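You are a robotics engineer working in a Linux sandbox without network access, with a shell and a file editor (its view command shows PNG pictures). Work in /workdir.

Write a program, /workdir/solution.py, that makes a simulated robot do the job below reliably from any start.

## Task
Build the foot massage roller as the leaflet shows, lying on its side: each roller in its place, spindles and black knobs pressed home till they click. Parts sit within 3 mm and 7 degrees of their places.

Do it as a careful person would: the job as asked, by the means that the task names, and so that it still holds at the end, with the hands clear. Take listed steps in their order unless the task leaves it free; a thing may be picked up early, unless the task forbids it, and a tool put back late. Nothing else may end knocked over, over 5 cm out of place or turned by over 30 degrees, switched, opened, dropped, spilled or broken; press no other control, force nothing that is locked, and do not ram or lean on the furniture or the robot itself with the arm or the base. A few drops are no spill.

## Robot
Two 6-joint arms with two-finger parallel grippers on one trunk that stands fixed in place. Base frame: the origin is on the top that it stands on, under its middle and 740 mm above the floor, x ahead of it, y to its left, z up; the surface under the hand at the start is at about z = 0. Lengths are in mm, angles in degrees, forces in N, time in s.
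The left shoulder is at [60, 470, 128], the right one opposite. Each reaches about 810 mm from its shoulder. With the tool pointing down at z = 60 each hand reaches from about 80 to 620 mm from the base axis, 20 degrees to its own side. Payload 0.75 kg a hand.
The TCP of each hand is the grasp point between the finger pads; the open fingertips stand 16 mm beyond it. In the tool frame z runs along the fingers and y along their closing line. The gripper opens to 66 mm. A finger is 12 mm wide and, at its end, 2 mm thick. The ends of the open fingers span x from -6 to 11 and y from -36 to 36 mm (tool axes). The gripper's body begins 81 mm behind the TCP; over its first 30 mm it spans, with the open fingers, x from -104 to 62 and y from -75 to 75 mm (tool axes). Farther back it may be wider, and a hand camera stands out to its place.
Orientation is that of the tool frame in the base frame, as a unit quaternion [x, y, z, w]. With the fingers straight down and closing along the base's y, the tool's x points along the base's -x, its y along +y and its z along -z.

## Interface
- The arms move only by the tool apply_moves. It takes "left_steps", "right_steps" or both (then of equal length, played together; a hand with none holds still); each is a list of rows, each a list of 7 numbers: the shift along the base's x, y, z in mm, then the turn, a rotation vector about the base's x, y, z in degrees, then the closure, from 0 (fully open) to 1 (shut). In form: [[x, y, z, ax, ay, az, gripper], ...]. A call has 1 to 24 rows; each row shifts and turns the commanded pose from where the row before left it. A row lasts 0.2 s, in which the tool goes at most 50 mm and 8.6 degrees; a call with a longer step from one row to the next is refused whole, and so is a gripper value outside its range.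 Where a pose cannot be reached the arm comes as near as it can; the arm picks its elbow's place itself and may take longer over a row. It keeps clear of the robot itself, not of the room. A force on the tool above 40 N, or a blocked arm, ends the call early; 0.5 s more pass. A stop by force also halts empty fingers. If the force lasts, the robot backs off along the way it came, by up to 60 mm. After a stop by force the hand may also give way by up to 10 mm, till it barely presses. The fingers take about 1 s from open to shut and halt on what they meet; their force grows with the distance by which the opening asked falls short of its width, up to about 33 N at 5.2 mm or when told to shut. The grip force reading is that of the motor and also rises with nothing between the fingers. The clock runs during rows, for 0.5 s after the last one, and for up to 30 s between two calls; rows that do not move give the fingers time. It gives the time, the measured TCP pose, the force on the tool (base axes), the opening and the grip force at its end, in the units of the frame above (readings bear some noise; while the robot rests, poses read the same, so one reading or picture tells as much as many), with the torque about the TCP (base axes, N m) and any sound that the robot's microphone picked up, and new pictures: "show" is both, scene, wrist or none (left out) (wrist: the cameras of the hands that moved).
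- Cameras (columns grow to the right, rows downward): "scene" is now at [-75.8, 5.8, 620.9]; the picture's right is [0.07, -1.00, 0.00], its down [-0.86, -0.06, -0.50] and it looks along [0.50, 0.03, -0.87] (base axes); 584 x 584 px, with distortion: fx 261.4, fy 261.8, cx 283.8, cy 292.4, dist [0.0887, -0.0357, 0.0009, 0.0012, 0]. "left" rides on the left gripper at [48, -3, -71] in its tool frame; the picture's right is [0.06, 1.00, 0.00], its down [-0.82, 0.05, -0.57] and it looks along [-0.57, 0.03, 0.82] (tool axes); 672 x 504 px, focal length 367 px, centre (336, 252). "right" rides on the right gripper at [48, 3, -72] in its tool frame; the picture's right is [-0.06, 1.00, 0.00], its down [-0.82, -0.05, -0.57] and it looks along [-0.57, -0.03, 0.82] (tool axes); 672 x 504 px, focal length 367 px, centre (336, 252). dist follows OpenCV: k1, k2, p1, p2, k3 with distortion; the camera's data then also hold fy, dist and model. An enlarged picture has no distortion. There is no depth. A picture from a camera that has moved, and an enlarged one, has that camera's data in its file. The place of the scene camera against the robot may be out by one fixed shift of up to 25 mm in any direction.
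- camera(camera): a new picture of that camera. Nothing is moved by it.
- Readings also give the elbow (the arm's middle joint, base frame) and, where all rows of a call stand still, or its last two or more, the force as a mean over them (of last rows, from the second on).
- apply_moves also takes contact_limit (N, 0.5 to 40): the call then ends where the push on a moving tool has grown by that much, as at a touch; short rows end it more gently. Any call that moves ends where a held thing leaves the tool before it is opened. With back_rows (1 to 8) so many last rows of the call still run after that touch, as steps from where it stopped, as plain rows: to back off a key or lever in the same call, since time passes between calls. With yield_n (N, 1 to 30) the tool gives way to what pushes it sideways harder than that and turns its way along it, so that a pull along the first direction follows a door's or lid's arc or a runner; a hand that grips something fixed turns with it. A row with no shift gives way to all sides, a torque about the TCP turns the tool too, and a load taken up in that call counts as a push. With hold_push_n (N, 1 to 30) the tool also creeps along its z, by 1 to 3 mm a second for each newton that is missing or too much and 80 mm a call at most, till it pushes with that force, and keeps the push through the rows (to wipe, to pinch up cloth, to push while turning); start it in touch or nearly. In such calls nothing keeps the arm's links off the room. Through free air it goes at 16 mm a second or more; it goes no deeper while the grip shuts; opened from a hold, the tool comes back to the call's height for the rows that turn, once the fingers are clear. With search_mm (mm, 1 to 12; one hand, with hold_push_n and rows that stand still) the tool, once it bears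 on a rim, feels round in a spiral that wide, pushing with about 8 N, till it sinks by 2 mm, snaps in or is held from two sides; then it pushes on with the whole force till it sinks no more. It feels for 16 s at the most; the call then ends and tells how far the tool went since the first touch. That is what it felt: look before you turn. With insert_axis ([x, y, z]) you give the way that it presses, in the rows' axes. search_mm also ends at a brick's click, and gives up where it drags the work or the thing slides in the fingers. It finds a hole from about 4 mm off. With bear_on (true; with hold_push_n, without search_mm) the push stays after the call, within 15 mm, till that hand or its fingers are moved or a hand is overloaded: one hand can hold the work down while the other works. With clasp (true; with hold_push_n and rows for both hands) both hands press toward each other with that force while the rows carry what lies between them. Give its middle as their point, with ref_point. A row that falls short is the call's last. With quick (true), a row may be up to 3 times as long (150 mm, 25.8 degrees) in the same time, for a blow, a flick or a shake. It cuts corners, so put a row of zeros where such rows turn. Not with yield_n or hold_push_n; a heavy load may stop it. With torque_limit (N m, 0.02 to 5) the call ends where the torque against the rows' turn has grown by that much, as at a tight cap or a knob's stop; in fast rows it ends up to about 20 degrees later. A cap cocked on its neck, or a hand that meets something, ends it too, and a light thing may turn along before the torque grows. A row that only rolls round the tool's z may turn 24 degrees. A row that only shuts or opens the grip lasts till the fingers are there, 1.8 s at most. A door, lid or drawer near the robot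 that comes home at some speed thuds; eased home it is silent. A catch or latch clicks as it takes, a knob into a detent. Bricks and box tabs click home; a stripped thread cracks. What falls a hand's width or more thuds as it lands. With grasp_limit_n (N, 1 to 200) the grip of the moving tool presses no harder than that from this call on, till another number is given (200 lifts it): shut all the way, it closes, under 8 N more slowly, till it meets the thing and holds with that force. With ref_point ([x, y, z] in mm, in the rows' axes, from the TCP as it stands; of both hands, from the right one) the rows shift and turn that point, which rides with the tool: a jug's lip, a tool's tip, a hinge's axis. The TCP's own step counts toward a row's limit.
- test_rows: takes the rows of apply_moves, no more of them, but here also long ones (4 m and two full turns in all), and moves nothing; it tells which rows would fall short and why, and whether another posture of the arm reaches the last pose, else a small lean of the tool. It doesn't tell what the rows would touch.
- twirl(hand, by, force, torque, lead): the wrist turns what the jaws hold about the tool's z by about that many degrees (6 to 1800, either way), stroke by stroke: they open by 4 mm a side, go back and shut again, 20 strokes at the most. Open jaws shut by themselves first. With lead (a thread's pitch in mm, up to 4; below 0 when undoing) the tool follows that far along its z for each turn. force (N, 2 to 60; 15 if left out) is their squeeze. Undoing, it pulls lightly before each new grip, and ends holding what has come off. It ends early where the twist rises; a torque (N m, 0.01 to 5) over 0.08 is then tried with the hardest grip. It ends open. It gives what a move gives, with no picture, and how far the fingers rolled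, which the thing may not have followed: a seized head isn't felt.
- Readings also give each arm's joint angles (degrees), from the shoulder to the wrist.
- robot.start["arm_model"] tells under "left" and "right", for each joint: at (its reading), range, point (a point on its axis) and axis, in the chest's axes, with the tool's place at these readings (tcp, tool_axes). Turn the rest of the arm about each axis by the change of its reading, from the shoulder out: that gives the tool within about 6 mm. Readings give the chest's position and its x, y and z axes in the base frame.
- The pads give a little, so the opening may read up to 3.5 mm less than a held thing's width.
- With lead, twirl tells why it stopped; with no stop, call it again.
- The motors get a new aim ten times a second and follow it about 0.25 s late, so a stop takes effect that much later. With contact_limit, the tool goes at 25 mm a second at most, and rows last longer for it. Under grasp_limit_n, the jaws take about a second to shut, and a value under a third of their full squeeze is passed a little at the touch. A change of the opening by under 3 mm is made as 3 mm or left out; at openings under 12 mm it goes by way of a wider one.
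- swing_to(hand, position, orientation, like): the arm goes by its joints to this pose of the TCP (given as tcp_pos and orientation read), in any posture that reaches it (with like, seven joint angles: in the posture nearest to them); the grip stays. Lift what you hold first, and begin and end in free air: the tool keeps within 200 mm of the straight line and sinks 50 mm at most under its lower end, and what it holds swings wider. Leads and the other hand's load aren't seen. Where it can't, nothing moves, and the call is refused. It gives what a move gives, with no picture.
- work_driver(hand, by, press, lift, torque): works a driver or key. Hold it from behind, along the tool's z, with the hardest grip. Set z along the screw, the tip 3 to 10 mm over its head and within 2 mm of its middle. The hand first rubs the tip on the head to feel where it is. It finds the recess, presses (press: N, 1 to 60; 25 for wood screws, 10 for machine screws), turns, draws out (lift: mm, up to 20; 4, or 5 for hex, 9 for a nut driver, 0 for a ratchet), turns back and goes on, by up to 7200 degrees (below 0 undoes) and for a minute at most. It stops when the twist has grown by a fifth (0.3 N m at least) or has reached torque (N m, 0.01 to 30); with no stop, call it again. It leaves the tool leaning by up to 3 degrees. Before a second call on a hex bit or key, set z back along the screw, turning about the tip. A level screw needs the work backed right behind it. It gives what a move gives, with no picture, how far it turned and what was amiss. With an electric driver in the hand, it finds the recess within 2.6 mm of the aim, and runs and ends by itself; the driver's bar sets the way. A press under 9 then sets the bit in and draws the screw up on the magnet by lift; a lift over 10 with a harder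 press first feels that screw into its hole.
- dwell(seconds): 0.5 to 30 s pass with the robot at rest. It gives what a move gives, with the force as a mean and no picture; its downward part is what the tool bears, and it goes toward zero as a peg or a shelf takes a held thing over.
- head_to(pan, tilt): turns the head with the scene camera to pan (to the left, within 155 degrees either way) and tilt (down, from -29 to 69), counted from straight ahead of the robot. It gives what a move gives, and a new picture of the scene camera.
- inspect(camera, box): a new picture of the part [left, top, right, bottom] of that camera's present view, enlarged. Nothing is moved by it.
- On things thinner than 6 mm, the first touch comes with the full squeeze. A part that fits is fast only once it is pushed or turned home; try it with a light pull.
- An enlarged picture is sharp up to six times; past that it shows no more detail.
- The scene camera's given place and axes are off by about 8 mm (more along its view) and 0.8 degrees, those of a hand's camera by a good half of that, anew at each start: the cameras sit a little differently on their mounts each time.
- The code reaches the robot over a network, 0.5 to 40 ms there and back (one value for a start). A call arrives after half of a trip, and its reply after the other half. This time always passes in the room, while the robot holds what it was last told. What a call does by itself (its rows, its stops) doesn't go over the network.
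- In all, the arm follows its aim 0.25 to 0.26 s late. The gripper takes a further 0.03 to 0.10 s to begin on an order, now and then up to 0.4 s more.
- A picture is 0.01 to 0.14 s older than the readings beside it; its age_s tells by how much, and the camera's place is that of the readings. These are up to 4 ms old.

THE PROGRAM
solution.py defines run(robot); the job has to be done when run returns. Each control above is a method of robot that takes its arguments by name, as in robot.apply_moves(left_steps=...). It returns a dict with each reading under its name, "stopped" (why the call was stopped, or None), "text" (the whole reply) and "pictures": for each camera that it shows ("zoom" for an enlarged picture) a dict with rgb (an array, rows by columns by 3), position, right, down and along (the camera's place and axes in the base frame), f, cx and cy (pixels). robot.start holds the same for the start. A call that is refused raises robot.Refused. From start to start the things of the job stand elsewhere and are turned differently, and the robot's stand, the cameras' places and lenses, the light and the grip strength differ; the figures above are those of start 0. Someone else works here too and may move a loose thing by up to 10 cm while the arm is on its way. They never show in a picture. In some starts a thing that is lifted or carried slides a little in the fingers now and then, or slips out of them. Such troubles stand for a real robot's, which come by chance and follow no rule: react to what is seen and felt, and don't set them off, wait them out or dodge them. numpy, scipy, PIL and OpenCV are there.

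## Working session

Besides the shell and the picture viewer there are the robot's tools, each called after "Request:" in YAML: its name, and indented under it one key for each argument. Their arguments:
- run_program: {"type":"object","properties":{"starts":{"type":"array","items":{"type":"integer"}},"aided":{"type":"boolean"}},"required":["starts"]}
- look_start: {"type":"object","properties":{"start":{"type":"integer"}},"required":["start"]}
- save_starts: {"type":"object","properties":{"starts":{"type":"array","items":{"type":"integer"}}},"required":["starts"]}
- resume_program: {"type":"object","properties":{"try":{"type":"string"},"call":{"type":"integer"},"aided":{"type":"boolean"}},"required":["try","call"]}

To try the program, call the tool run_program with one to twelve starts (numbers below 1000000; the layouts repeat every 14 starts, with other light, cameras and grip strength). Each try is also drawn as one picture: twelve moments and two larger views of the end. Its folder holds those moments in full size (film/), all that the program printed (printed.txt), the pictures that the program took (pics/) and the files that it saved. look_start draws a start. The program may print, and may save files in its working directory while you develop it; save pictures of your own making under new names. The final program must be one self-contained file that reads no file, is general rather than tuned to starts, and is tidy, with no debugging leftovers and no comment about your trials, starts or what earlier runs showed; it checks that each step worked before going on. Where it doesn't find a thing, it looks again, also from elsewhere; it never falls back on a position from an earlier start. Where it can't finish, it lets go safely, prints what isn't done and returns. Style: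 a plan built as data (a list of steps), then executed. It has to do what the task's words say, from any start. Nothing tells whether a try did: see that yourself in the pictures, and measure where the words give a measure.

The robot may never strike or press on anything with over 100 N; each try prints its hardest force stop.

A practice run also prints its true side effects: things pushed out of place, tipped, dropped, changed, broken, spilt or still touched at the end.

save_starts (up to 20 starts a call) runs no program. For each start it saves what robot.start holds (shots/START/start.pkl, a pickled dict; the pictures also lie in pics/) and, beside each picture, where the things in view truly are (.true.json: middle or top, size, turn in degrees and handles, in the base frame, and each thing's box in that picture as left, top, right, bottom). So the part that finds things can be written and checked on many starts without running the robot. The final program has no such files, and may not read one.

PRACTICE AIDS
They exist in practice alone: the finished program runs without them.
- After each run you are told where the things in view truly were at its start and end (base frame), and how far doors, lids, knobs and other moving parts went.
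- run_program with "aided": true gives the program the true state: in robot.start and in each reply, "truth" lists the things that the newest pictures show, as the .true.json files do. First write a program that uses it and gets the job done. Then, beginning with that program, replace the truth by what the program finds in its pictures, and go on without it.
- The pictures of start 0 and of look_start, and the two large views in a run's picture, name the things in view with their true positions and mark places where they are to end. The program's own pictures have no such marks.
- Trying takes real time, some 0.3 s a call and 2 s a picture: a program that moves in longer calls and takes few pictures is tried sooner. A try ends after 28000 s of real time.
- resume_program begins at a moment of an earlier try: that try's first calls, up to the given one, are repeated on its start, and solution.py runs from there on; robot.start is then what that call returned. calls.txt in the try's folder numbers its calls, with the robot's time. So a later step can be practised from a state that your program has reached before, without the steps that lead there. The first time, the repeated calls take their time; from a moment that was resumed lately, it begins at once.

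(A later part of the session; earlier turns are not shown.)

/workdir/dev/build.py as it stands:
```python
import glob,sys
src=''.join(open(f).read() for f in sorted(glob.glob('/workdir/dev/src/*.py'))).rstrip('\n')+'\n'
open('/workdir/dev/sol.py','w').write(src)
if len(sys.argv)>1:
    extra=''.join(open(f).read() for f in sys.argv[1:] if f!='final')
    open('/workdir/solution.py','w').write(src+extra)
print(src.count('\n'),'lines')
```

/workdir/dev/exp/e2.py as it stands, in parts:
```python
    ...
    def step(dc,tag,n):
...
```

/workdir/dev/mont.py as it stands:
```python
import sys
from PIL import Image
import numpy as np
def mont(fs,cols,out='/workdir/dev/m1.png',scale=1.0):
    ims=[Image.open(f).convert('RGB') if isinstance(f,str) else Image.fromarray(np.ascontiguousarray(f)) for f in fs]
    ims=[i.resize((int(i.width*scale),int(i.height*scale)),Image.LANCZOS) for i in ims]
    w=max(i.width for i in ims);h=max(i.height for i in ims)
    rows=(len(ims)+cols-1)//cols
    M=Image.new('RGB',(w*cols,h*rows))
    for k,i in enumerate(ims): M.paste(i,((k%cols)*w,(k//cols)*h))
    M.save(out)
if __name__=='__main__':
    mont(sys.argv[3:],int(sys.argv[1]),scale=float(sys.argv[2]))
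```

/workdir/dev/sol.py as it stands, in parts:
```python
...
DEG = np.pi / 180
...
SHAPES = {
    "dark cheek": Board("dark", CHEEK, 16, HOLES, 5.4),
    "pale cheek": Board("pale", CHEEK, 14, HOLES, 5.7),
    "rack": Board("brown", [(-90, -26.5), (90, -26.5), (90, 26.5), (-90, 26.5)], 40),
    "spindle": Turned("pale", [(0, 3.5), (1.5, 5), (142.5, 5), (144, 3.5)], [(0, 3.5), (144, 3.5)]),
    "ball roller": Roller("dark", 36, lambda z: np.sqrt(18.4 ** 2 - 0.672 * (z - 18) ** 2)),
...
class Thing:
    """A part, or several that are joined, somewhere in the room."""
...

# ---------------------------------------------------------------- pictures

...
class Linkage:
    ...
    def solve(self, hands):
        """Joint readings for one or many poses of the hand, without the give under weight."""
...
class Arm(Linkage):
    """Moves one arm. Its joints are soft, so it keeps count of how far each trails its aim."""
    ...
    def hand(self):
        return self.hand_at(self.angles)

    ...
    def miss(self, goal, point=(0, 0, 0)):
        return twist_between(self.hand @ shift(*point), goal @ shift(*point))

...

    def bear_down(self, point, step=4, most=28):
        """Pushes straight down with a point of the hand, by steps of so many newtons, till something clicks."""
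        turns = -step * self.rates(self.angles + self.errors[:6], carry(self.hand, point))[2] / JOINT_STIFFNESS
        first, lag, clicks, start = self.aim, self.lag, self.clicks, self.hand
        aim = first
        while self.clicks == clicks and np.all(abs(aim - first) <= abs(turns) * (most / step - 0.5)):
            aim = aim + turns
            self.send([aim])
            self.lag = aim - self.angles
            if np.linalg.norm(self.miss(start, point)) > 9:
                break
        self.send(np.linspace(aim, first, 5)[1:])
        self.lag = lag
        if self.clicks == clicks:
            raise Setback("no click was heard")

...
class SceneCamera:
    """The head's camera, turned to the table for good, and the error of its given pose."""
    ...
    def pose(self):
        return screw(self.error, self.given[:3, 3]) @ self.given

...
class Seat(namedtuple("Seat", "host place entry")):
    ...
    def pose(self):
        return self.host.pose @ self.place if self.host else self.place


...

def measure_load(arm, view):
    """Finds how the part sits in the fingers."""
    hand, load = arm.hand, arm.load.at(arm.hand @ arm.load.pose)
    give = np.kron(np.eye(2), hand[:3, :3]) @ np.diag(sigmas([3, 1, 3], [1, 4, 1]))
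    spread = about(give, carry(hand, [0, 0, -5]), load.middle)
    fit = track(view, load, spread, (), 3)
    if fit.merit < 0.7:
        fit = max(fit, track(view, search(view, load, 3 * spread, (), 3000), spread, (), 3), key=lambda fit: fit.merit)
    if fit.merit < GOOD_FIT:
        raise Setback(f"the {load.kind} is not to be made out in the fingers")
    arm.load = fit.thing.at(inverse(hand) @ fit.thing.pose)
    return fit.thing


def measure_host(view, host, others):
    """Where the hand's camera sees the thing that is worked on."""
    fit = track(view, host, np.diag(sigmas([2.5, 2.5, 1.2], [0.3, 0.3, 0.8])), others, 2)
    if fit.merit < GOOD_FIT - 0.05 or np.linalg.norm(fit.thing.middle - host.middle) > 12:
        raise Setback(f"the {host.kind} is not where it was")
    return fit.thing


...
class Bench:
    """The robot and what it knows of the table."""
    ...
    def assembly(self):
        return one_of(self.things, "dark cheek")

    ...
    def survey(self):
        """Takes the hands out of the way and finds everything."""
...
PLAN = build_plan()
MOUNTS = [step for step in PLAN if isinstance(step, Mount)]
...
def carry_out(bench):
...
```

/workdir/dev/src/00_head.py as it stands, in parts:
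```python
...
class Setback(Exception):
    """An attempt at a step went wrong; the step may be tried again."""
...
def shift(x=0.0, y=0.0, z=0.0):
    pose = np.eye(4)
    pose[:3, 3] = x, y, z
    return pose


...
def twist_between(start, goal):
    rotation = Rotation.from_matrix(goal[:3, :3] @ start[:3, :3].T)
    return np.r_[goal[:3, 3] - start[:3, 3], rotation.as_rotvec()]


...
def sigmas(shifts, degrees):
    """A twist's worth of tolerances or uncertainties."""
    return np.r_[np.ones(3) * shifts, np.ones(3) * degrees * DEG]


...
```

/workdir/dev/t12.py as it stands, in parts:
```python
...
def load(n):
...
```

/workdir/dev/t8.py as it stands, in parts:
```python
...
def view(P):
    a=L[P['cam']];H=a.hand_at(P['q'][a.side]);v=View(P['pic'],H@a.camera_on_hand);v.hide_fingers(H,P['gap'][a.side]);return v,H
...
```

```bash
cd /workdir/dev; cat src/90_job.py; cat t15.py t12.py dbg.py
```

```text
# ---------------------------------------------------------------- the bench

class Bench:
    """The robot and what it knows of the table."""

    def __init__(self, robot, stock):
        self.arms = [Arm(robot, side) for side in ("left", "right")]
        for arm in self.arms:
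            park(arm, Terrain([], 150))
        self.scene = SceneCamera(robot)
        self.wanted = Counter(stock + LARGE_THINGS[::2])
        self.things, self.leaflet, self.corners = [], None, None
        self.calibrated, self.room_made, self.pressed = False, False, set()
        self.doubt = 0

    @property
    def assembly(self):
        return one_of(self.things, "dark cheek")

    def others(self, *things):
        return [other for other in self.things if not any(other is thing for thing in things)]

    def terrain(self, things, *skins):
        return Terrain([self.leaflet, *skins] + [thing.skin for thing in things])

    def survey(self):
        """Takes the hands out of the way and finds everything."""
        for arm in self.arms if self.things else []:
            park(arm, self.terrain(self.things))
        view = self.scene.overview()
        table, self.corners, self.leaflet = open_table(view)
        self.things = find_things(view, table, self.things, self.wanted)
        if not self.assembly:
            raise Setback("the dark cheek is not to be seen")
        return view

    def calibrate(self):
        view = self.survey()
        calibration = Calibration(self.arms, self.scene, self.things)
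        calibration.add(view, self.things)
        calibration.run(self.leaflet)
        self.things, self.calibrated = calibration.things, True

    def leg_for(self, things, goal, later=None, clear=()):
        """The next leg that brings one of the things toward the goal.

        With later, the assembly as it will stand, the thing is only set aside. The skins in clear are kept free.
        """
        choices = Choices(self.arms, things[0].kind, self.doubt)

        def best(scenery):
            options = [(np.inf, None)]
            for thing in things if later is None else []:
                options.append(choices.direct(self.terrain(scenery(thing)), thing, goal))
            for thing in things if min(cost for cost, _ in options) > RELAY_COST + 2 else []:
                others, future = scenery(thing), [later.skin] if later else []
                spots = free_spots(thing.kind, one_of(others, "rack"), self.terrain(others, *clear), self.corners)
                options.append(choices.by_relay(self.terrain(others), thing, goal, spots, self.terrain(others, *future)))
            return min(options, key=lambda option: option[0])[1]

        return best(self.others) or self.leg_to_unblock(best(self.fixtures), clear)

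    def fixtures(self, moved):
        return [thing for thing in self.others(moved) if thing.kind not in SMALL_PARTS or thing.kind == "spindle"]

    def leg_to_unblock(self, leg, clear):
        """A leg that takes a small part out of the way of that one."""
        if leg is None or len(clear) > 1:
            raise Setback("no way is found to move the part")
        load, start, end = hands_of(leg, self.terrain(self.fixtures(leg.thing)))
        room = np.vstack([room_to_take(leg.arm, leg.thing, start, leg.hold), room_to_put(leg.arm, load, end, leg.seat)])
        small = self.others(leg.thing, *self.fixtures(leg.thing))
        blocker = max(small, key=lambda thing: Terrain([thing.skin], -99).overlap(room, 8), default=None)
        if blocker is None:
            raise Setback("no way is found to move the part")
        return self.leg_aside(blocker, self.assembly, (*clear, room[room[:, 2] < 60] + [0, 0, 20]))

    def leg_aside(self, thing, later, clear=()):
        return self.leg_for([thing], Seat(None, shift(z=170) @ later.pose, 0), later, clear)

    def move(self, leg):
        arm, thing = leg.arm, leg.thing
        others = self.others(thing)
        terrain = self.terrain(others)
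        try:
            take(arm, self.terrain(others), leg, others)
        except Gone:
            self.things = others
            raise
        self.things = others
        put(arm, terrain, leg.seat, self.others(leg.seat.host))
        if leg.seat.host and leg.seat.host.kind == "dark cheek":
            self.wanted[thing.kind] -= 1
            self.assembly.pieces = self.assembly.pieces + [(thing.shape, leg.seat.place)]
        else:
            self.things.append(thing.at(leg.seat.pose))

    def let_go(self):
        """Sets down whatever a hand still holds."""
        for arm in self.arms:
            if arm.load and arm.gap > 0.5 * GRIPS[arm.load.kind].width:
                kind, terrain = arm.load.kind, self.terrain(self.things)
                spots = free_spots(kind, one_of(self.things, "rack"), terrain, self.corners, 60)
                seat = min(spots, key=lambda seat: way_to_put(arm, terrain, arm.load, seat)[0])
                put(arm, terrain, seat, self.others(seat.host))
                self.things.append(Thing(kind, seat.pose))
            arm.load = None
            if arm.gap < FULL_GAP - 5 and arm.closure == 1:
                arm.grip(arm.gap + PLAY)


# ---------------------------------------------------------------- the steps

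class Calibrate:
    name = "finding the parts"

    def done(self, bench):
        return bench.calibrated

    def attempt(self, bench):
        bench.calibrate()


class MakeRoom:
    """Lays the dark cheek where the hands can work on it, and moves the parts that it would shut in."""
    name = "laying out the parts"

    def done(self, bench):
        return bench.room_made

    def attempt(self, bench):
        leg = self.leg_to_site(bench) or self.leg_to_open_place(bench)
        if leg:
            bench.move(leg)
        bench.room_made = not leg

    def leg_to_site(self, bench):
        cheek = bench.assembly
        if all(any(arm.leeway(shift(x, y, 60) @ pointing(90 * arm.inward, 25)) > 0 and arm.leeway(shift(x, y, 60) @ pointing(180, 12)) > 0 for arm in bench.arms)
               for x, y, _ in carry(cheek.pose, cheek.shape.marks)):
            return None
        fixed, small = bench.terrain(bench.fixtures(cheek)), bench.others(cheek, *bench.fixtures(cheek))

        def cost(site):
            footprint = carry(site, cheek.shape.skin[::23]) * [1, 1, 0]
            in_the_way = sum(np.linalg.norm(footprint - thing.middle * [1, 1, 0], axis=1).min() < 34 for thing in small)
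            return 3 * in_the_way + np.linalg.norm(site[:2, 3] - [240, 0]) / 25 + 99 * (fixed.overlap(footprint, 16) > 1)

        sites = [shift(x, y) @ turn("z", np.sign(cheek.pose[1, 0]) * 90 + yaw)
                 for x, y, yaw in grid(span(205, 305, 10), span(-60, 60, 20), (-12, 0, 12))]
        goal = Seat(None, min(sites, key=cost), 0)
        return bench.leg_for([cheek], goal, clear=(cheek.at(goal.pose).skin,))

    def leg_to_open_place(self, bench):
        cheek = bench.assembly
        built = Thing(cheek.kind, cheek.pose, cheek.pieces + [(SHAPES[step.kind], step.place) for step in MOUNTS[:-5]])
        for thing in bench.others(cheek):
            if thing.kind in GRIPS and thing.kind != "spindle":
                choices = Choices(bench.arms, thing.kind)
                now, then = (choices.taking(bench.terrain([stage]), thing.pose).min() for stage in (cheek, built))
                if then > min(now + 2.5, RELAY_COST):
                    return bench.leg_aside(thing, built)
        return None


class Mount:
    """Brings a part to its place on the dark cheek; entry is how far above that place it meets its guide."""

    def __init__(self, kind, name, place, entry):
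        self.kind, self.name, self.place, self.entry = kind, name, place, entry

    def done(self, bench):
        return len(bench.assembly.pieces) > MOUNTS.index(self) + 1

    def attempt(self, bench):
        things = [thing for thing in bench.things if thing.kind == self.kind]
        if not things:
            raise Setback(f"no {self.kind} is to be seen")
        bench.move(bench.leg_for(things, Seat(bench.assembly, self.place, self.entry)))


class Press:
    """Presses the part that was just mounted down by its travel, till it clicks."""

    def __init__(self, mount, travel):
        self.mount, self.name, self.home = mount, f"pressing home {mount.name}", shift(z=-travel) @ mount.place

    def done(self, bench):
        return self.mount in bench.pressed

    def attempt(self, bench):
        assembly = bench.assembly
        press(bench.arms, bench.terrain(bench.things), assembly, bench.others(assembly))
        bench.pressed.add(self.mount)
        assembly.pieces = assembly.pieces[:-1] + [(SHAPES[self.mount.kind], self.home)]


# The rollers on each spindle, from the dark cheek up, as the leaflet shows them.
STACKS = [["ball", "ribbed", "ball"], ["ribbed", "studded", "ribbed"], ["spool", "spool"], ["studded", "ball", "studded"]]
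SPINDLE_TOP, SNAP_TRAVEL = 148, 1.5


def build_plan():
    plan, floor = [Calibrate(), MakeRoom()], SHAPES["dark cheek"].height
    for number, (x, y) in enumerate(HOLES, 1):
        foot = SPINDLE_TOP - SHAPES["spindle"].height + SNAP_TRAVEL
        plan.append(Mount("spindle", f"spindle {number}", shift(x, y, foot), floor - foot))
        plan.append(Press(plan[-1], SNAP_TRAVEL))
    for layer, (number, (x, y)) in itertools.product(range(3), enumerate(HOLES, 1)):
        stack = [f"{look} roller" for look in STACKS[number - 1]]
        if layer < len(stack):
            z = floor + sum(SHAPES[kind].height for kind in stack[:layer])
            plan.append(Mount(stack[layer], f"the {stack[layer]} of layer {layer + 1} on spindle {number}",
                              shift(x, y, z), SPINDLE_TOP - z))
    z = floor + sum(SHAPES[f"{look} roller"].height for look in STACKS[0])
    plan.append(Mount("pale cheek", "the pale cheek", shift(z=z), SPINDLE_TOP - z))
    z += SHAPES["pale cheek"].height + SNAP_TRAVEL
    for number, (x, y) in enumerate(HOLES, 1):
        plan.append(Mount("knob", f"knob {number}", shift(x, y, z), SPINDLE_TOP - z))
        plan.append(Press(plan[-1], SNAP_TRAVEL))
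    return plan


PLAN = build_plan()
MOUNTS = [step for step in PLAN if isinstance(step, Mount)]
MOST_SETBACKS, MOST_ATTEMPTS = 6, 14  # at one step


def carry_out(bench):
    setbacks, attempts = Counter(), Counter()
    while step := next((step for step in PLAN if not step.done(bench)), None):
        if setbacks[step] == MOST_SETBACKS or attempts[step] == MOST_ATTEMPTS:
            break
        attempts[step] += 1
        bench.doubt = setbacks[step]
        try:
            step.attempt(bench)
        except Setback as setback:
            print(f"{step.name}: {setback}")
            setbacks[step] += 1
            bench.let_go()
        bench.survey()
    left = [step.name for step in PLAN if not step.done(bench)]
    print("Not done: " + "; ".join(left) if left else "The foot massage roller is built.")


def run(robot):
    carry_out(Bench(robot, [step.kind for step in MOUNTS]))
from t12 import *
import sol
class FB(Bench):
    def __init__(s,n):
        st,s.things,s.leaflet,s.corners=load(n);s.arms=[Linkage(x,st) for x in('left','right')];s.calibrated=True;s.room_made=False;s.pressed=set();s.doubt=0;s.out=[]
    def survey(s): pass
    def let_go(s): pass
    def move(s,leg):
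        th=leg.thing;terr=s.terrain(s.others(th));c1=way_to_take(leg.arm,terr,th,leg.hold)[0];c2,h,sl=way_to_put(leg.arm,terr,th.at(inverse(leg.hold)),leg.seat)
        sk=abs(twist_between(leg.hold,leg.grasp)[5]/DEG) if 'cheek' in th.kind else 0
        d=f"{th.kind[:4]}:{desc(leg)}"+(f"s{sk:.0f}" if sk>1 else '')+f"/{c1+c2:.0f}"+(f"v{sl:.0f}" if sl>45 else '')
        s.things=s.others(th)
        if leg.seat.host and leg.seat.host.kind=='dark cheek':
            s.assembly.pieces=s.assembly.pieces+[(th.shape,leg.seat.place)]
            if c1+c2>3 or sl>45 or 'pale' in d: s.out.append(d)
        else: s.things.append(th.at(leg.seat.pose));s.out.append(f"[{d}>{leg.seat.pose[0,3]:.0f},{leg.seat.pose[1,3]:.0f}]")
def fp(arms,terrain,A,o):
    sh,pl=A.pieces[-1];top=carry(A.pose@pl,[0,0,sh.height]);c,h,e=min((way_to_press(a,terrain,top) for a in arms),key=lambda w:w[0])
    if c>1.5:B.out.append(f"press{np.arccos(-h[2,2])/DEG:.0f}/{c:.1f}")
sol.press=fp
for n in map(int,sys.argv[1:]):
    t0=time.time();B=FB(n);carry_out(B);print(n,f"{time.time()-t0:.0f}s",' '.join(B.out),flush=True)
from dbg import *
L=pickle.load(open('layouts.pkl','rb'))
COLS_=[["ball roller","ribbed roller","ball roller"],["ribbed roller","studded roller","ribbed roller"],["spool roller"]*2,["studded roller","ball roller","studded roller"]]
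steps=[("spindle",shift(*HOLES[c],5.5),10.5) for c in range(4)]
for layer in range(3):
    for c,col in enumerate(COLS_):
        if layer<len(col):
            z=16+layer*SHAPES[col[0]].height;steps.append((col[layer],shift(*HOLES[c],z),148-z))
steps+=[("pale cheek",shift(z=124),24)]+[("knob",shift(*HOLES[c],138),10) for c in range(4)]
def desc(leg):
    H=leg.thing.pose@leg.hold;t=np.arctan2(-leg.hold[2,0]*0-leg.hold[2,0],-leg.hold[2,2])/DEG
    return f"{leg.arm.side[0]}{t:.0f}"
def load(n):
    st,T,leaf,corners=L[n];T=[Thing(*x) for x in T];tr=truth(n);A=[];B=[]
    for t in T:
        c=[x for x in tr if x.kind==t.kind and np.linalg.norm(x.middle-t.middle)<35]
        if c and t.kind!='spindle': A.append(t.middle[:2]);B.append(min(c,key=lambda x:np.linalg.norm(x.middle-t.middle)).middle[:2])
    M=np.linalg.lstsq(np.c_[A,np.ones(len(A))],np.array(B),rcond=None)[0];ang=np.arctan2(M[0,1]-M[1,0],M[0,0]+M[1,1])/DEG
    d=lambda p:np.r_[np.r_[p[:2],1]@M-p[:2],0]
    T=[t.at(shift(*d(t.middle))@t.pose@turn('z',ang*t.upright)) for t in T]
    return st,T,leaf+d(leaf[0]),corners
for n in map(int,sys.argv[1:] if __name__=='__main__' else []):
    st,T,leaf,corners=load(n);arms=[Linkage(s,st) for s in('left','right')];t0=time.time();out=[]
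    A=T[0];full=Thing(A.kind,A.pose,A.pieces+[(SHAPES[k],p) for k,p,_ in steps[:15]])
    def terr(without,A): return Terrain([leaf,A.skin]+[t.skin for t in T[1:] if t is not without])
    for th in list(T[1:]):
        if th.kind in('rack','spindle'): continue
        C=Choices(arms,th.kind);now=C.taking(terr(th,A),th.pose).min();then=C.taking(terr(th,full),th.pose).min()
        if then>now+2:
            k,p,e=[s for s in steps if s[0]==th.kind][-1];B=Thing(A.kind,A.pose,A.pieces+[(SHAPES[k],p) for k,p,_ in steps[:[i for i,s in enumerate(steps) if s[0]==th.kind][-1]]])
            c,leg=C.by_relay(terr(th,A),th,Seat(B,p,e),free_spots(th.kind,T,terr(th,A),corners),terr(th,B))
            out.append(f"CLEAR {th.kind[:4]} {now:.1f}/{then:.1f} {c:.1f} {leg and desc(leg)} {leg and leg.seat.pose[:2,3].round()};")
            if leg: T[T.index(th)]=th.at(leg.seat.pose)
    for k,p,e in steps:
        C=Choices(arms,k);goal=Seat(A,p,e)
        for hop in range(3):
            opts=[(*C.direct(terr(th,A),th,goal),th) for th in T if th.kind==k]
            c,leg,th=min(opts,key=lambda o:o[0])
            if c>RELAY_COST+3:
                opts+=[(*C.by_relay(terr(th,A),th,goal,free_spots(k,T,terr(th,A),corners),terr(th,A)),th) for th in T if th.kind==k]
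                c,leg,th=min(opts,key=lambda o:o[0])
            if leg is None: out.append(f"{k[:4]}:FAIL{th.middle[:2].round()}");T.remove(th);break
            if leg.seat is goal:
                h=way_to_put(leg.arm,terr(th,A),k,goal,leg.hold)[1];sl=(h@inverse(leg.hold))[2,3]-goal.pose[2,3]
                out.append(f"{k[:4]}:{desc(leg)}/{c:.1f}"+(f"v{sl:.0f}" if sl>1 else ''));T.remove(th);break
            out.append(f"RELAY({desc(leg)}/{c:.1f})");T[T.index(th)]=th.at(leg.seat.pose)
        A=Thing(A.kind,A.pose,A.pieces+[(SHAPES[k],p)])
    print(n,f"{time.time()-t0:.0f}s",' '.join(out),flush=True)
import sys; sys.path.insert(0,'/workdir/dev')
import pickle,glob,time
from sol import *
from mont import mont
np.set_printoptions(precision=2,suppress=True,linewidth=200)
COLS=dict(mat=(40,60,110),green=(0,220,0),red=(255,0,0),dark=(150,70,160),pale=(255,230,60),black=(0,255,255),white=(255,255,255))
def classes(v):
    im=sum(v.masks[k][...,None]*np.array(c) for k,c in COLS.items())
    return np.clip(im*np.where(v.hidden[...,None],0.5,1),0,255).astype(np.uint8)
def draw(v,things,scale=1,others=(),gamma=0.8):
    im=(255*np.clip(v.image/255,0,1)**gamma).astype(np.uint8)
    im[v.hidden>0]=im[v.hidden>0]*0.7+np.array([40,0,40])
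    im=cv2.resize(im,None,fx=scale,fy=scale,interpolation=cv2.INTER_CUBIC)
    for t in things:
        o=outline_of(t,v,[x for x in list(things)+list(others) if x is not t])
        for u,r in zip(v.project(o.points),o.rim):
            x,y=np.round((u+.5)*scale-.5).astype(int)
            if 0<=x<im.shape[1] and 0<=y<im.shape[0]: im[y,x]=(0,255,0) if r else (0,255,255)
    return im

def spy(mod):
    f=mod.fit_edges;mod.LOG=[]
    def g(*a):
        r=f(*a);mod.LOG.append(r);return r
    mod.fit_edges=g
def best_of(mod,T):
    return ' '.join(f"{t.kind[:4]}:{r.edges:.2f}/{r.colour:.2f}" for t in T for r in mod.LOG if r.thing is t)
import json
def truth(layout):
    T={}
    for f in glob.glob(f'/workdir/shots/{layout%14}/pics/*.true.json'):
        for t in json.load(open(f))['things']:
            k={'wooden spindle':'spindle','end knob':'knob'}.get(t['name'],t['name']);c=t['centre']
            P=shift(c[0],c[1],t['foot_top_z'][0])@turn('z',t['yaw'])
            if 'cheek' in k: P=P@shift(0,3.5,0)
            if k in SHAPES: T[tuple(c)]=Thing(k,P)
    return list(T.values())
```

```bash
cd /workdir/dev; ls; ls exp; ls ../runs | tail -5; ls ../runs/027_start0; head -20 ../runs/027_start0/calls.txt; cat exp/f3.py; cat mont.py
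```

```text
ba0.py
ba1.py
ba2.py
build.py
col.pkl
dbg.py
exp
fr1.py
fr2.py
geo0.py
kin0.py
kin1.py
layouts.pkl
m1.png
m2.png
meas1.py
mont.py
o1.txt
o2.txt
obs.pkl
plot.py
sol.py
src
t1.py
t10.py
t11.py
t12.py
t13.py
t14.py
t15.py
t2.py
t3.py
t4.py
t5.py
t6.py
t7.py
t8.py
t9.py
x.pkl
x0.py
base.py
e1.py
e2.py
e3.py
e4.py
e5.py
f1.py
f2.py
f3.py
f4.py
026_start8
026_start9
027_start0
027_start1
027_start2
calls.txt
film
film.png
log.pkl
pics
printed.txt
solution.py
1 4.8 s apply_moves
2 5.7 s apply_moves
3 8.9 s apply_moves
4 10.0 s head_to
5 10.0 s inspect
6 10.1 s inspect
7 11.2 s inspect


def run(robot):
    import pickle,time
    np.set_printoptions(precision=2,suppress=True,linewidth=200)
    arms=[Arm(robot,s) for s in ('left','right')]
    for a in arms: park(a,Terrain([],150))
    c=SceneCamera(robot);Z=[];z=c.zoom
    def zoom(*a): Z.append(z(*a));return Z[-1]
    c.zoom=zoom
    W={"dark cheek":1,"pale cheek":1,"rack":1,"spindle":4,"ball roller":3,"ribbed roller":3,"studded roller":3,"spool roller":2,"knob":4}
    v=c.overview();table,corners,leaf=open_table(v);T=find_things(v,table,[],W)
    print(len(T),[t.kind for t in T if not t.upright])
    if one_of(T,'rack'): c.close_up(one_of(T,'rack').at(shift(z=40)@one_of(T,'rack').pose))
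    pickle.dump((robot.start,c.whole,Z),open('log.pkl','wb'))
import sys
from PIL import Image
import numpy as np
def mont(fs,cols,out='/workdir/dev/m1.png',scale=1.0):
    ims=[Image.open(f).convert('RGB') if isinstance(f,str) else Image.fromarray(np.ascontiguousarray(f)) for f in fs]
    ims=[i.resize((int(i.width*scale),int(i.height*scale)),Image.LANCZOS) for i in ims]
    w=max(i.width for i in ims);h=max(i.height for i in ims)
    rows=(len(ims)+cols-1)//cols
    M=Image.new('RGB',(w*cols,h*rows))
    for k,i in enumerate(ims): M.paste(i,((k%cols)*w,(k//cols)*h))
    M.save(out)
if __name__=='__main__':
    mont(sys.argv[3:],int(sys.argv[1]),scale=float(sys.argv[2]))
```

```bash
cd /workdir/dev; cat > exp/trace.py <<'EOF'


import pickle,time,base64,traceback,sys
np.set_printoptions(precision=1,suppress=True,linewidth=220)
_G=globals();NAME={id(v):k for k,v in SHAPES.items()}
def plain(t): return t and (t.kind,t.pose,[(NAME[id(s)],p) for s,p in t.pieces])
def unplain(p): return p and Thing(p[0],p[1],[(SHAPES[k],q) for k,q in p[2]])
class Tap:
    def __init__(s,robot,n=0):
        s.r,s.n,s.t,s.start,s.Refused,s.calls,s.last=robot,n,0,robot.start,robot.Refused,[],robot.start
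    def __getattr__(s,name):
        def f(**k):
            r=getattr(s.r,name)(**k);s.n+=1;s.t=r.get('time_s',s.t)
            s.calls.append((s.n,name,k,{a:b for a,b in r.items() if a not in('pictures',)}))
            if r.get('heard') or r.get('stopped'): log('   !',r.get('heard'),r.get('stopped'))
            return r
        return f
def log(*a):
    print(f"{TAP.n:4d} {TAP.t:5.0f}",*a,file=OUT,flush=True)
FITS=[]
def _wrap(name,before=None,after=None,owner=None):
    f=getattr(owner,name) if owner else _G[name]
    def g(*a,**k):
        if before: before(*a,**k)
        r=f(*a,**k)
        if after: after(r,*a,**k)
        return r
    if owner: setattr(owner,name,g)
    else: _G[name]=g
def tw(a,b):
    d=twist_between(a.pose@shift(*a.shape.middle),b.pose@shift(*b.shape.middle));return f"{d[:3]}{d[3:]/DEG}"
_track=track
def track(view,thing,spread,others=(),searches=1):
    r=_track(view,thing,spread,others,searches);who=sys._getframe(1).f_code.co_name
    if who in('spot','measure_load','measure_host','check_piece'):
        log(f"    {who} {thing.kind} e{r.edges:.2f} c{r.colour:.2f} s{r.share:.2f} d{tw(thing,r.thing)}")
        FITS.append(dict(n=TAP.n,who=who,pose=view.pose,f=view.focal,centre=view.centre,hidden=np.packbits(view.hidden>0),thing=plain(thing),fit=plain(r.thing),spread=spread,others=[plain(o) for o in others],score=r[1:]))
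    return r
def _leg(b,leg):
    H=leg.thing.pose@leg.grasp
    log(f"  move {leg.thing.kind} {leg.thing.middle}{'' if leg.thing.upright else ' LYING'} {leg.arm.side} tilt{np.arctan2(-leg.hold[2,0],-leg.hold[2,2])/DEG:.0f} J{leg.arm.solve(H)/DEG} -> {leg.seat.host and leg.seat.host.kind} {leg.seat.pose[:3,3]}")
_wrap('move',_leg,owner=Bench)
_wrap('take',after=lambda r,arm,*a:log(f"   took gap {arm.gap}"))
_wrap('enter',after=lambda r,arm,goal,entry:log(f"   enter {r} miss{arm.miss(shift(z=entry)@goal,arm.load.pose[:3,3])/sigmas(1,1)} F{arm.push}"))
_wrap('lower',after=lambda r,arm,goal:log(f"   lowered miss{arm.miss(goal,arm.load.pose[:3,3])/sigmas(1,1)} F{arm.push} J{arm.angles/DEG}"))
_wrap('settle',after=lambda r,arm,goal,tol,point=(0,0,0),tries=14:log(f"     settled{arm.miss(goal,point)/sigmas(1,1)} F{arm.push}"),owner=Arm)
_wrap('bear_down',before=lambda arm,*a,**k:log(f"   bear_down {arm.side} {arm.hand[:3,3]} J{arm.angles/DEG} F{arm.push}"),owner=Arm)
def _state(b):
    nop=lambda p:{k:(v if k!='rgb' else v.shape) for k,v in p.items()}
    return dict(arms=[{**{k:v for k,v in a.__dict__.items() if k not in('robot','picture','load')},'picture':nop(a.picture),'load':plain(a.load)} for a in b.arms],
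      scene=dict(error=b.scene.error,given=b.scene.given,whole=nop(b.scene.whole)),things=[plain(t) for t in b.things],
      rest={k:v for k,v in b.__dict__.items() if k not in('arms','scene','things','leaflet','pressed')},pressed=[MOUNTS.index(m) for m in b.pressed],n=TAP.n)
def _restore(S,robot):
    b=Bench.__new__(Bench);b.arms=[];pic=lambda p:{**p,'rgb':np.zeros(p['rgb'],np.uint8)}
    for d in S['arms']:
        a=Arm.__new__(Arm);a.__dict__.update(d);a.robot=robot;a.picture=pic(d['picture']);a.load=unplain(d['load']);b.arms.append(a)
    b.scene=SceneCamera.__new__(SceneCamera);b.scene.__dict__.update(S['scene']);b.scene.whole=pic(S['scene']['whole']);b.scene.robot=robot
    b.__dict__.update(S['rest']);b.things=[unplain(p) for p in S['things']];b.pressed={MOUNTS[i] for i in S['pressed']};b.leaflet=np.zeros((0,3))
    return b
STATES=[];STOP=None;RESUME=None
class Halt(Exception): pass
def _attempt(step,b):
    STATES.append(_state(b));log(f"STEP {step.name} (cpu {time.process_time():.0f})")
    if STOP and STOP(step,b): raise Halt()
for C in {type(s) for s in PLAN}: _wrap('attempt',_attempt,owner=C)
def _surveyed(r,b):
    have=Counter(t.kind for t in b.things);log(f"  survey {len(b.things)} missing {dict(b.wanted-have)} lying {[t.kind for t in b.things if not t.upright]} cheek {b.assembly.pose[:3,3]}")
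_wrap('survey',after=_surveyed,owner=Bench)
_init=Setback.__init__
def _sb(s,*a):
    Exception.__init__(s,*a);log('  SETBACK',*a)
Setback.__init__=_sb
_run=run
def run(robot):
    global TAP,OUT
    OUT=open('trace.txt','w');S=RESUME and pickle.loads(base64.b64decode(RESUME));TAP=Tap(robot,S['n'] if S else 0)
    try:
        if S:
            b=_restore(S,TAP);b.survey();carry_out(b)
        else: _run(TAP)
    except Halt: print('halted')
    except Exception: print(traceback.format_exc());log(traceback.format_exc())
    finally: pickle.dump(dict(calls=TAP.calls,fits=FITS,states=STATES),open('log.pkl','wb'))
EOF
cat > mk.py <<'EOF'
"""mk.py [stop=<text>] [resume=<run>:<call>]"""
import sys,subprocess,pickle,base64
o=dict(a.split('=',1) for a in sys.argv[1:]);x=''
if 'stop' in o: x+=f"STOP=lambda step,b:{o['stop']!r} in step.name\n"
if 'setbacks' in o: x+=f"STOP=lambda step,b:b.doubt>={o['setbacks']}"+(f" or {o['stop']!r} in step.name" if 'stop' in o else '')+"\n"
if 'resume' in o:
    r,n=o['resume'].split(':');S=[s for s in pickle.load(open(f'/workdir/runs/{r}/log.pkl','rb'))['states'] if s['n']==int(n)][0]
    x+=f"RESUME={base64.b64encode(pickle.dumps(S))!r}\n"
if 'patch' in o: x+=open(o['patch']).read()
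open('/workdir/dev/exp/opt.py','w').write(x)
subprocess.run(['python3','build.py','exp/trace.py','exp/opt.py'],cwd='/workdir/dev')
EOF
python3 mk.py setbacks=2 stop="layer 2"; python3 -c "import sys; sys.path.insert(0,'/workdir'); import solution"
```

```text
1820 lines
```

Request:
run_program:
  starts: [5]

```text
start 5: the program ran to its end; ended at 570 s after 366 calls; force stops 0; side effects: fr spindle2 is still touched; picture: runs/028_start5/film.png
truly, at the start (base frame, mm): dark cheek middle [225.0, -6.0, 8.0], turned -79.0 degrees; pale cheek middle [102.0, -75.0, 7.0], turned -87.0 degrees; ball roller middle [196.0, 312.0, 18.0], turned -117.0 degrees; ribbed roller middle [43.0, 124.0, 18.0], turned -71.0 degrees; ball roller middle [194.0, 214.0, 18.0], turned -95.0 degrees; ribbed roller middle [194.0, -163.0, 18.0], turned -81.0 degrees; studded roller middle [21.0, 246.0, 18.0], turned -104.0 degrees; ribbed roller middle [126.0, 188.0, 18.0], turned -75.0 degrees; spool roller middle [29.0, -111.0, 27.0], turned -79.0 degrees; spool roller middle [222.0, -355.0, 27.0], turned -114.0 degrees; studded roller middle [57.0, -229.0, 18.0], turned -99.0 degrees; ball roller middle [187.0, -238.0, 18.0], turned -80.0 degrees; studded roller middle [205.0, -296.0, 18.0], turned -72.0 degrees; wooden spindle middle [330.0, 307.0, 78.0], turned -105.0 degrees; end knob middle [253.0, -191.0, 10.0], turned -76.0 degrees; wooden spindle middle [318.0, 265.0, 78.0], turned -105.0 degrees
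truly, at the end (base frame, mm): dark cheek middle [225.0, -5.0, 8.0], turned -79.0 degrees; pale cheek middle [378.0, -382.0, 7.0], turned 10.0 degrees; ball roller middle [196.0, 312.0, 18.0], turned -117.0 degrees; ribbed roller middle [43.0, 124.0, 18.0], turned -71.0 degrees; ball roller middle [194.0, 214.0, 18.0], turned -95.0 degrees; ribbed roller middle [318.0, -48.0, 18.0], turned -92.0 degrees; studded roller middle [21.0, 246.0, 18.0], turned -104.0 degrees; ribbed roller middle [126.0, 188.0, 18.0], turned -75.0 degrees; spool roller middle [29.0, -111.0, 27.0], turned -79.0 degrees; spool roller middle [222.0, -355.0, 27.0], turned -114.0 degrees; studded roller middle [57.0, -229.0, 18.0], turned -99.0 degrees; ball roller middle [187.0, -238.0, 18.0], turned -80.0 degrees; studded roller middle [205.0, -296.0, 18.0], turned -72.0 degrees; wooden spindle middle [329.0, 308.0, 78.0], turned -106.0 degrees; end knob middle [253.0, -191.0, 10.0], turned -76.0 degrees; wooden spindle middle [317.0, 265.0, 78.0], turned -106.0 degrees
spindle 2: the spindle does not go into its place
Traceback (most recent call last):
  File "solution.py", line 1809, in carry_out
    step.attempt(bench)
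    ~~~~~~~~~~~~^^^^^^^
  File "solution.py", line 1845, in g
    r=f(*a,**k)
  File "solution.py", line 1751, in attempt
    bench.move(bench.leg_for(things, Seat(bench.assembly, self.place, self.entry)))
    ~~~~~~~~~~^^^^^^^^^^^^^^^^^^^^^^^^^^^^^^^^^^^^^^^^^^^^^^^^^^^^^^^^^^^^^^^^^^^^^
  File "solution.py", line 1845, in g
    r=f(*a,**k)
  File "solution.py", line 1663, in move
    put(arm, terrain, leg.seat, self.others(leg.seat.host))
    ~~~^^^^^^^^^^^^^^^^^^^^^^^^^^^^^^^^^^^^^^^^^^^^^^^^^^^^
  File "solution.py", line 1541, in put
    raise Setback(f"the {arm.load.kind} does not go into its place")
<run_path>.Setback: the spindle does not go into its place

During handling of the above exception, another exception occurred:

Traceback (most recent call last):
  File "solution.py", line 1900, in run
    else: _run(TAP)
          ~~~~^^^^^
  File "solution.py", line 1820, in run
    carry_out(Bench(robot, [step.kind for step in MOUNTS]))
    ~~~~~~~~~^^^^^^^^^^^^^^^^^^^^^^^^^^^^^^^^^^^^^^^^^^^^^^
  File "solution.py", line 1813, in carry_out
    bench.let_go()
    ~~~~~~~~~~~~^^
  File "solution.py", line 1677, in let_go
    put(arm, terrain, seat, self.others(seat.host))
    ~~~^^^^^^^^^^^^^^^^^^^^^^^^^^^^^^^^^^^^^^^^^^^^
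  File "solution.py", line 1541, in put
    raise Setback(f"the {arm.load.kind} does not go into its place")
<run_path>.Setback: the spindle does not go into its place
```

```bash
cd /workdir/runs/028_start5; cut -c1-170 trace.txt | head -130; ls pics | wc -l; ls pics | tail -4
```

```text
   3     5 STEP finding the parts (cpu 0)
   5     5   survey 22 missing {} lying [] cheek [206.1  -5.3   0. ]
  80   180   survey 22 missing {} lying [] cheek [228.7  -5.2  -0. ]
  80   180 STEP laying out the parts (cpu 21)
  80   180   move ribbed roller [ 194.8 -163.2   18. ] right tilt0 J[ 66.1   8.7 120.5   0.5  51.4   1.3] -> None [319.  -49.1   0. ]
  84   213     spot ribbed roller e0.69 c0.92 s1.00 d[ 0.2  0.5 -0.1][-0.1  0.1 -0. ]
  85   216      settled[-0.6  0.9 -1.3 -0.3 -0.  -0. ] F3.9
  86   216     spot ribbed roller e0.72 c0.96 s1.00 d[-0.3 -0.1  1. ][-0.1  0.  -0. ]
  87   218      settled[-1.5  0.7 -1.2  0.1  0.   0.9] F4.7
  88   219      settled[ 0.4 -0.4 -0.8  0.1 -0.6  0.2] F4.7
  89   220    took gap 32.1
  93   225     measure_load ribbed roller e0.78 c0.96 s0.68 d[-0.1  0.   0.3][-0.  -0.5 -0. ]
  95   228      settled[ 0.3  0.1 -0.3  0.5  0.6 -0.2] F2.7
  95   228    lowered miss[ 0.3  0.1 -0.3  0.5  0.6 -0.2] F2.7 J[58.5 34.7 77.2  0.2 68.5 -4.1]
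 103   239   survey 22 missing {} lying [] cheek [228.7  -5.2  -0. ]
 103   239 STEP laying out the parts (cpu 49)
 103   239   move pale cheek [106.2 -74.7   6.9] right tilt-35 J[ 74.   15.6 122.1  58.3  25.3  92.6] -> None [ 377.5 -379.9    0. ]
 108   258     spot pale cheek e0.91 c0.90 s0.94 d[-0.4  0.3  0.7][ 0.1 -0.   0.2]
 110   262      settled[ 0.5 -0.5  1.6 -0.1 -0.   0.3] F0.4
 111   262     spot pale cheek e0.89 c0.97 s0.77 d[ 0.1  0.4 -0.1][ 0.  -0.1  0. ]
 112   264      settled[-0.2  1.   0.2 -0.1  0.3 -0. ] F4.0
 116   267      settled[-0.9  0.3  0.6 -0.3 -0.1  0.4] F-1.1
 117   269    took gap 41.2
 123   281     measure_load pale cheek e0.84 c0.98 s0.59 d[-1.1 -2.5  0.1][ 0.2 -0.1 -3.6]
 125   284      settled[-0.6 -1.2 -0.9  0.   0.7 -0.4] F2.7
 125   284    lowered miss[-0.6 -1.2 -0.9  0.   0.7 -0.4] F2.7 J[ 16.2  24.4 106.    1.8  84.3   3.6]
 132   294   survey 22 missing {} lying [] cheek [228.7  -5.2  -0. ]
 132   294 STEP laying out the parts (cpu 60)
 134   294   survey 22 missing {} lying [] cheek [228.7  -5.2  -0. ]
 134   294 STEP spindle 1 (cpu 63)
 134   294   move spindle [292.9 180.2  78. ] left tilt0 J[-51.5   6.4 103.5   0.1  71.   53.7] -> dark cheek [214.6  68.5   5.5]
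 138   307     spot spindle e0.85 c0.80 s1.00 d[ 2.8 -0.7 -0. ][-0.2  0.1  0. ]
 139   310      settled[-0.1 -1.6 -1.2 -0.3  0.2  0.1] F4.1
 140   310     spot spindle e0.90 c0.85 s1.00 d[ 0.  -0.5  0.3][-0.5 -0.   0. ]
 141   312      settled[ 0.1 -0.1  0.7 -0.2 -0.1  0.1] F3.7
 142   313      settled[-0.   0.2 -0.8 -0.2 -0.1  0.2] F3.0
 143   314    took gap 8.6
 146   319     measure_load spindle e0.95 c0.78 s0.45 d[-0.3  1.3 -0.4][0.4 0.2 0. ]
 146   319     measure_host dark cheek e0.87 c0.97 s0.63 d[-0.3  0.1 -0.2][-0.  -0.  -0.2]
 157   330      settled[ 0.6  0.3  0.8 -0.5 -0.3 -0.7] F-1.2
 160   332    enter False miss[-0.7  2.  -0.2 -0.3 -0.2  1.1] F9.5
 165   339     measure_load spindle e0.95 c0.90 s0.46 d[ 0.2 -0.2 -0.2][-0.3 -0.   0. ]
 165   339     measure_host dark cheek e0.89 c0.93 s0.94 d[-0.3 -0.3  0. ][-0. -0.  0.]
 171   346      settled[ 0.   0.2  0.3 -0.6  0.2 -0.3] F-1.5
 174   348    enter False miss[ 0.   2.   0.3 -0.8  0.2  0.6] F7.6
 180   359     measure_load spindle e0.91 c0.85 s0.45 d[-0.1 -0.2  0.1][-0.3  0.2  0. ]
 180   359     measure_host dark cheek e0.93 c0.92 s0.75 d[-0.5  0.8 -0.4][ 0.  0. -0.]
 192   370      settled[ 0.3  0.6  0.9 -0.4 -0.6 -0.5] F-0.5
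 194   372    enter True miss[ 0.5 -0.5  4.6 -1.1 -1.   0.8] F2.4
 195   372     measure_load spindle e0.89 c0.91 s0.45 d[ 0.1 -0.1  0.1][-0.2 -0.2  0. ]
 196   373      settled[-0.1  0.2 -0.4 -0.7 -0.6  0.3] F3.3
 196   373    lowered miss[-0.1  0.2 -0.4 -0.7 -0.6  0.3] F3.3 J[-69.   17.6  87.5  -0.2  76.4  60.5]
 204   384   survey 21 missing {} lying [] cheek [228.6  -5.   -0. ]
 204   384 STEP pressing home spindle 1 (cpu 67)
 208   391     measure_host dark cheek e0.89 c0.80 s0.67 d[-0.4  0.5  0.3][-0. -0.  0.]
 213   396      settled[-0.3  0.2  0.6 -0.4 -0.6 -0.8] F0.6
 214   397    bear_down left [213.7  71.  149.5] J[-68.6  16.   80.6  -0.3  85.7  10.6] F-1.0
 218   401    ! snap None
 224   409   survey 21 missing {} lying [] cheek [228.6  -5.   -0. ]
 224   409 STEP spindle 2 (cpu 68)
 224   409   move spindle [304.3 222.8  78. ] left tilt0 J[-45.7   2.1 109.1   0.1  69.7  59.5] -> dark cheek [228.8  20.5   5.5]
 228   418     spot spindle e0.93 c0.53 s1.00 d[ 3.  -1.4 -0.1][-0.5  0.1 -0. ]
 229   420      settled[ 1.8  1.   0.5 -0.4 -0.1  0.6] F4.1
 230   420     spot spindle e0.92 c0.65 s1.00 d[-0.3  0.1  0.1][-0.1  0.1 -0. ]
 231   422      settled[-0.2 -0.6 -0.7  0.2  0.1  0.1] F4.2
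 233   424      settled[ 0.4  0.2  0.3  0.2 -0.3 -0. ] F0.2
 234   426    took gap 8.6
 238   431     measure_load spindle e0.46 c0.75 s0.53 d[ 0.9 -2.1 -2.2][-4.5  1.8 -0.1]
 238   431     measure_load spindle e0.40 c0.65 s0.88 d[1.3 2.7 0.4][ 2.5 -1.5  0.2]
 238   431     measure_host dark cheek e0.96 c0.89 s0.29 d[-0.2  0.2 -0.4][ 0.  0. -0.]
 249   442      settled[ 0.5 -0.5  1.1 -0.6 -0.3 -2.2] F-4.1
 252   445    enter False miss[ 0.   0.8  2.2 -0.8 -0.3 -2.3] F4.1
 257   454     measure_load spindle e0.95 c0.94 s0.44 d[-2.6 -0.7  2.6][ 2.2  5.  -0. ]
 257   454     measure_host dark cheek e0.87 c0.90 s0.65 d[ 0.   0.2 -0.1][ 0.  -0.1  0. ]
 259   456     measure_load spindle e0.93 c0.91 s0.47 d[-0.2  0.1  0. ][ 0.1  0.1 -0. ]
 259   456     measure_host dark cheek e0.94 c0.91 s0.29 d[0.  0.  0.2][ 0. -0. -0.]
 272   468      settled[ 0.6 -0.1 -0.6 -0.3 -0.3  0.2] F-0.4
 275   471    enter False miss[-0.8  1.9  0.1 -0.2 -0.1  1.4] F9.8
 279   474     measure_load spindle e0.93 c0.90 s0.44 d[ 0.1 -0.3  0. ][-0.5 -0.1  0. ]
 279   474     measure_host dark cheek e0.92 c0.91 s0.28 d[-0.3  0.2  0.2][ 0.  -0.1  0.2]
 286   481      settled[ 0.4 -0.2  0.5 -0.7 -0.3 -0.8] F-0.7
 289   483    enter False miss[ 0.   1.8  0.1 -0.5 -0.3  1.1] F6.6
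 293   490     measure_load spindle e0.58 c0.66 s0.52 d[-0.3 -3.3 -2.2][-5.5  3.7 -0.1]
 293   490     measure_load spindle e0.42 c0.35 s0.90 d[ 1.9  9.  -0.8][ 7.5 -2.7 -0.1]
 293   490     measure_host dark cheek e0.95 c0.91 s0.27 d[-0.6  0.1 -0.3][-0.  -0.   0.1]
 293   490   SETBACK the spindle does not go into its place
 297   498     measure_load spindle e0.81 c0.60 s0.42 d[-2.  -1.2  2.6][1.2 4.7 0. ]
 297   498     measure_host rack e0.91 c0.91 s0.82 d[-1.5  1.  -0.3][-0.1 -0.1 -0.6]
 303   504      settled[-0.4  0.4  0.6 -0.7 -0.6  0.5] F2.5
 306   506    enter False miss[-0.9  1.4  1.6  0.1  0.1  0.7] F9.3
 310   510     measure_load spindle e0.92 c0.70 s0.40 d[0.3 0.  1.7][ 0.1 -0.5  0. ]
 310   510     measure_host rack e0.67 c0.80 s0.93 d[-1.5  0.7 -0.6][ 0.1  0.3 -0.6]
 315   515      settled[ 0.4 -0.4  0.1 -0.8 -0.4  0.8] F-1.6
 318   518    enter False miss[-2.1  2.1  1.6 -0.8 -0.4  1.1] F8.7
 323   526     measure_load spindle e0.94 c0.72 s0.40 d[ 0.  -0.1  1.6][ 0.4 -0.1  0. ]
 323   526     measure_host rack e0.62 c0.73 s0.34 d[-1.7  0.8  0.1][-0.  -0.  -0.4]
 337   540      settled[ 0.7  0.5 -0.4 -0.3 -1.  -0.5] F-1.0
 340   542    enter False miss[-1.2  1.7  1.7 -0.7 -1.1 -1.2] F9.4
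 345   550     measure_load spindle e0.91 c0.56 s0.42 d[-0.4  0.   1.1][0.  0.3 0. ]
 345   550     measure_host rack e0.48 c0.79 s0.95 d[-2.   0.8 -0. ][-0.  -0.  -0.6]
 349   554      settled[ 0.4  0.2 -0.7 -0.5 -0.6  0.4] F0.4
 352   557    enter False miss[-2.4  0.8  1.6 -0.7 -0.6  0.6] F10.1
 356   560     measure_load spindle e0.80 c0.67 s0.40 d[-0.2  0.   1.3][ 0.1  0.4 -0. ]
 356   560     measure_host rack e0.71 c0.81 s0.93 d[-1.4  1.  -0.4][ 0.1  0.3 -0.6]
 362   566      settled[-0.2  0.1  0.6 -0.6 -0.1  0.9] F2.0
 365   569    enter False miss[-1.8  1.5  1.6 -0.9 -0.2  0.7] F9.0
 366   570   SETBACK the spindle does not go into its place
 366   570 Traceback (most recent call last):
  File "solution.py", line 1809, in carry_out
    step.attempt(bench)
    ~~~~~~~~~~~~^^^^^^^
  File "solution.py", line 1845, in g
    r=f(*a,**k)
  File "solution.py", line 1751, in attempt
    bench.move(bench.leg_for(things, Seat(bench.assembly, self.place, self.entry)))
    ~~~~~~~~~~^^^^^^^^^^^^^^^^^^^^^^^^^^^^^^^^^^^^^^^^^^^^^^^^^^^^^^^^^^^^^^^^^^^^^
  File "solution.py", line 1845, in g
    r=f(*a,**k)
  File "solution.py", line 1663, in move
    put(arm, terrain, leg.seat, self.others(leg.seat.host))
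    ~~~^^^^^^^^^^^^^^^^^^^^^^^^^^^^^^^^^^^^^^^^^^^^^^^^^^^^
  File "solution.py", line 1541, in put
    raise Setback(f"the {arm.load.kind} does not go into its place")
<run_path>.Setback: the spindle does not go into its place

During handling of the above exception, another exception occurred:

Traceback (most recent call last):
  File "solution.py", line 1900, in run
    else: _run(TAP)
132
385_left.json
385_left.png
397_left.json
397_left.png
```

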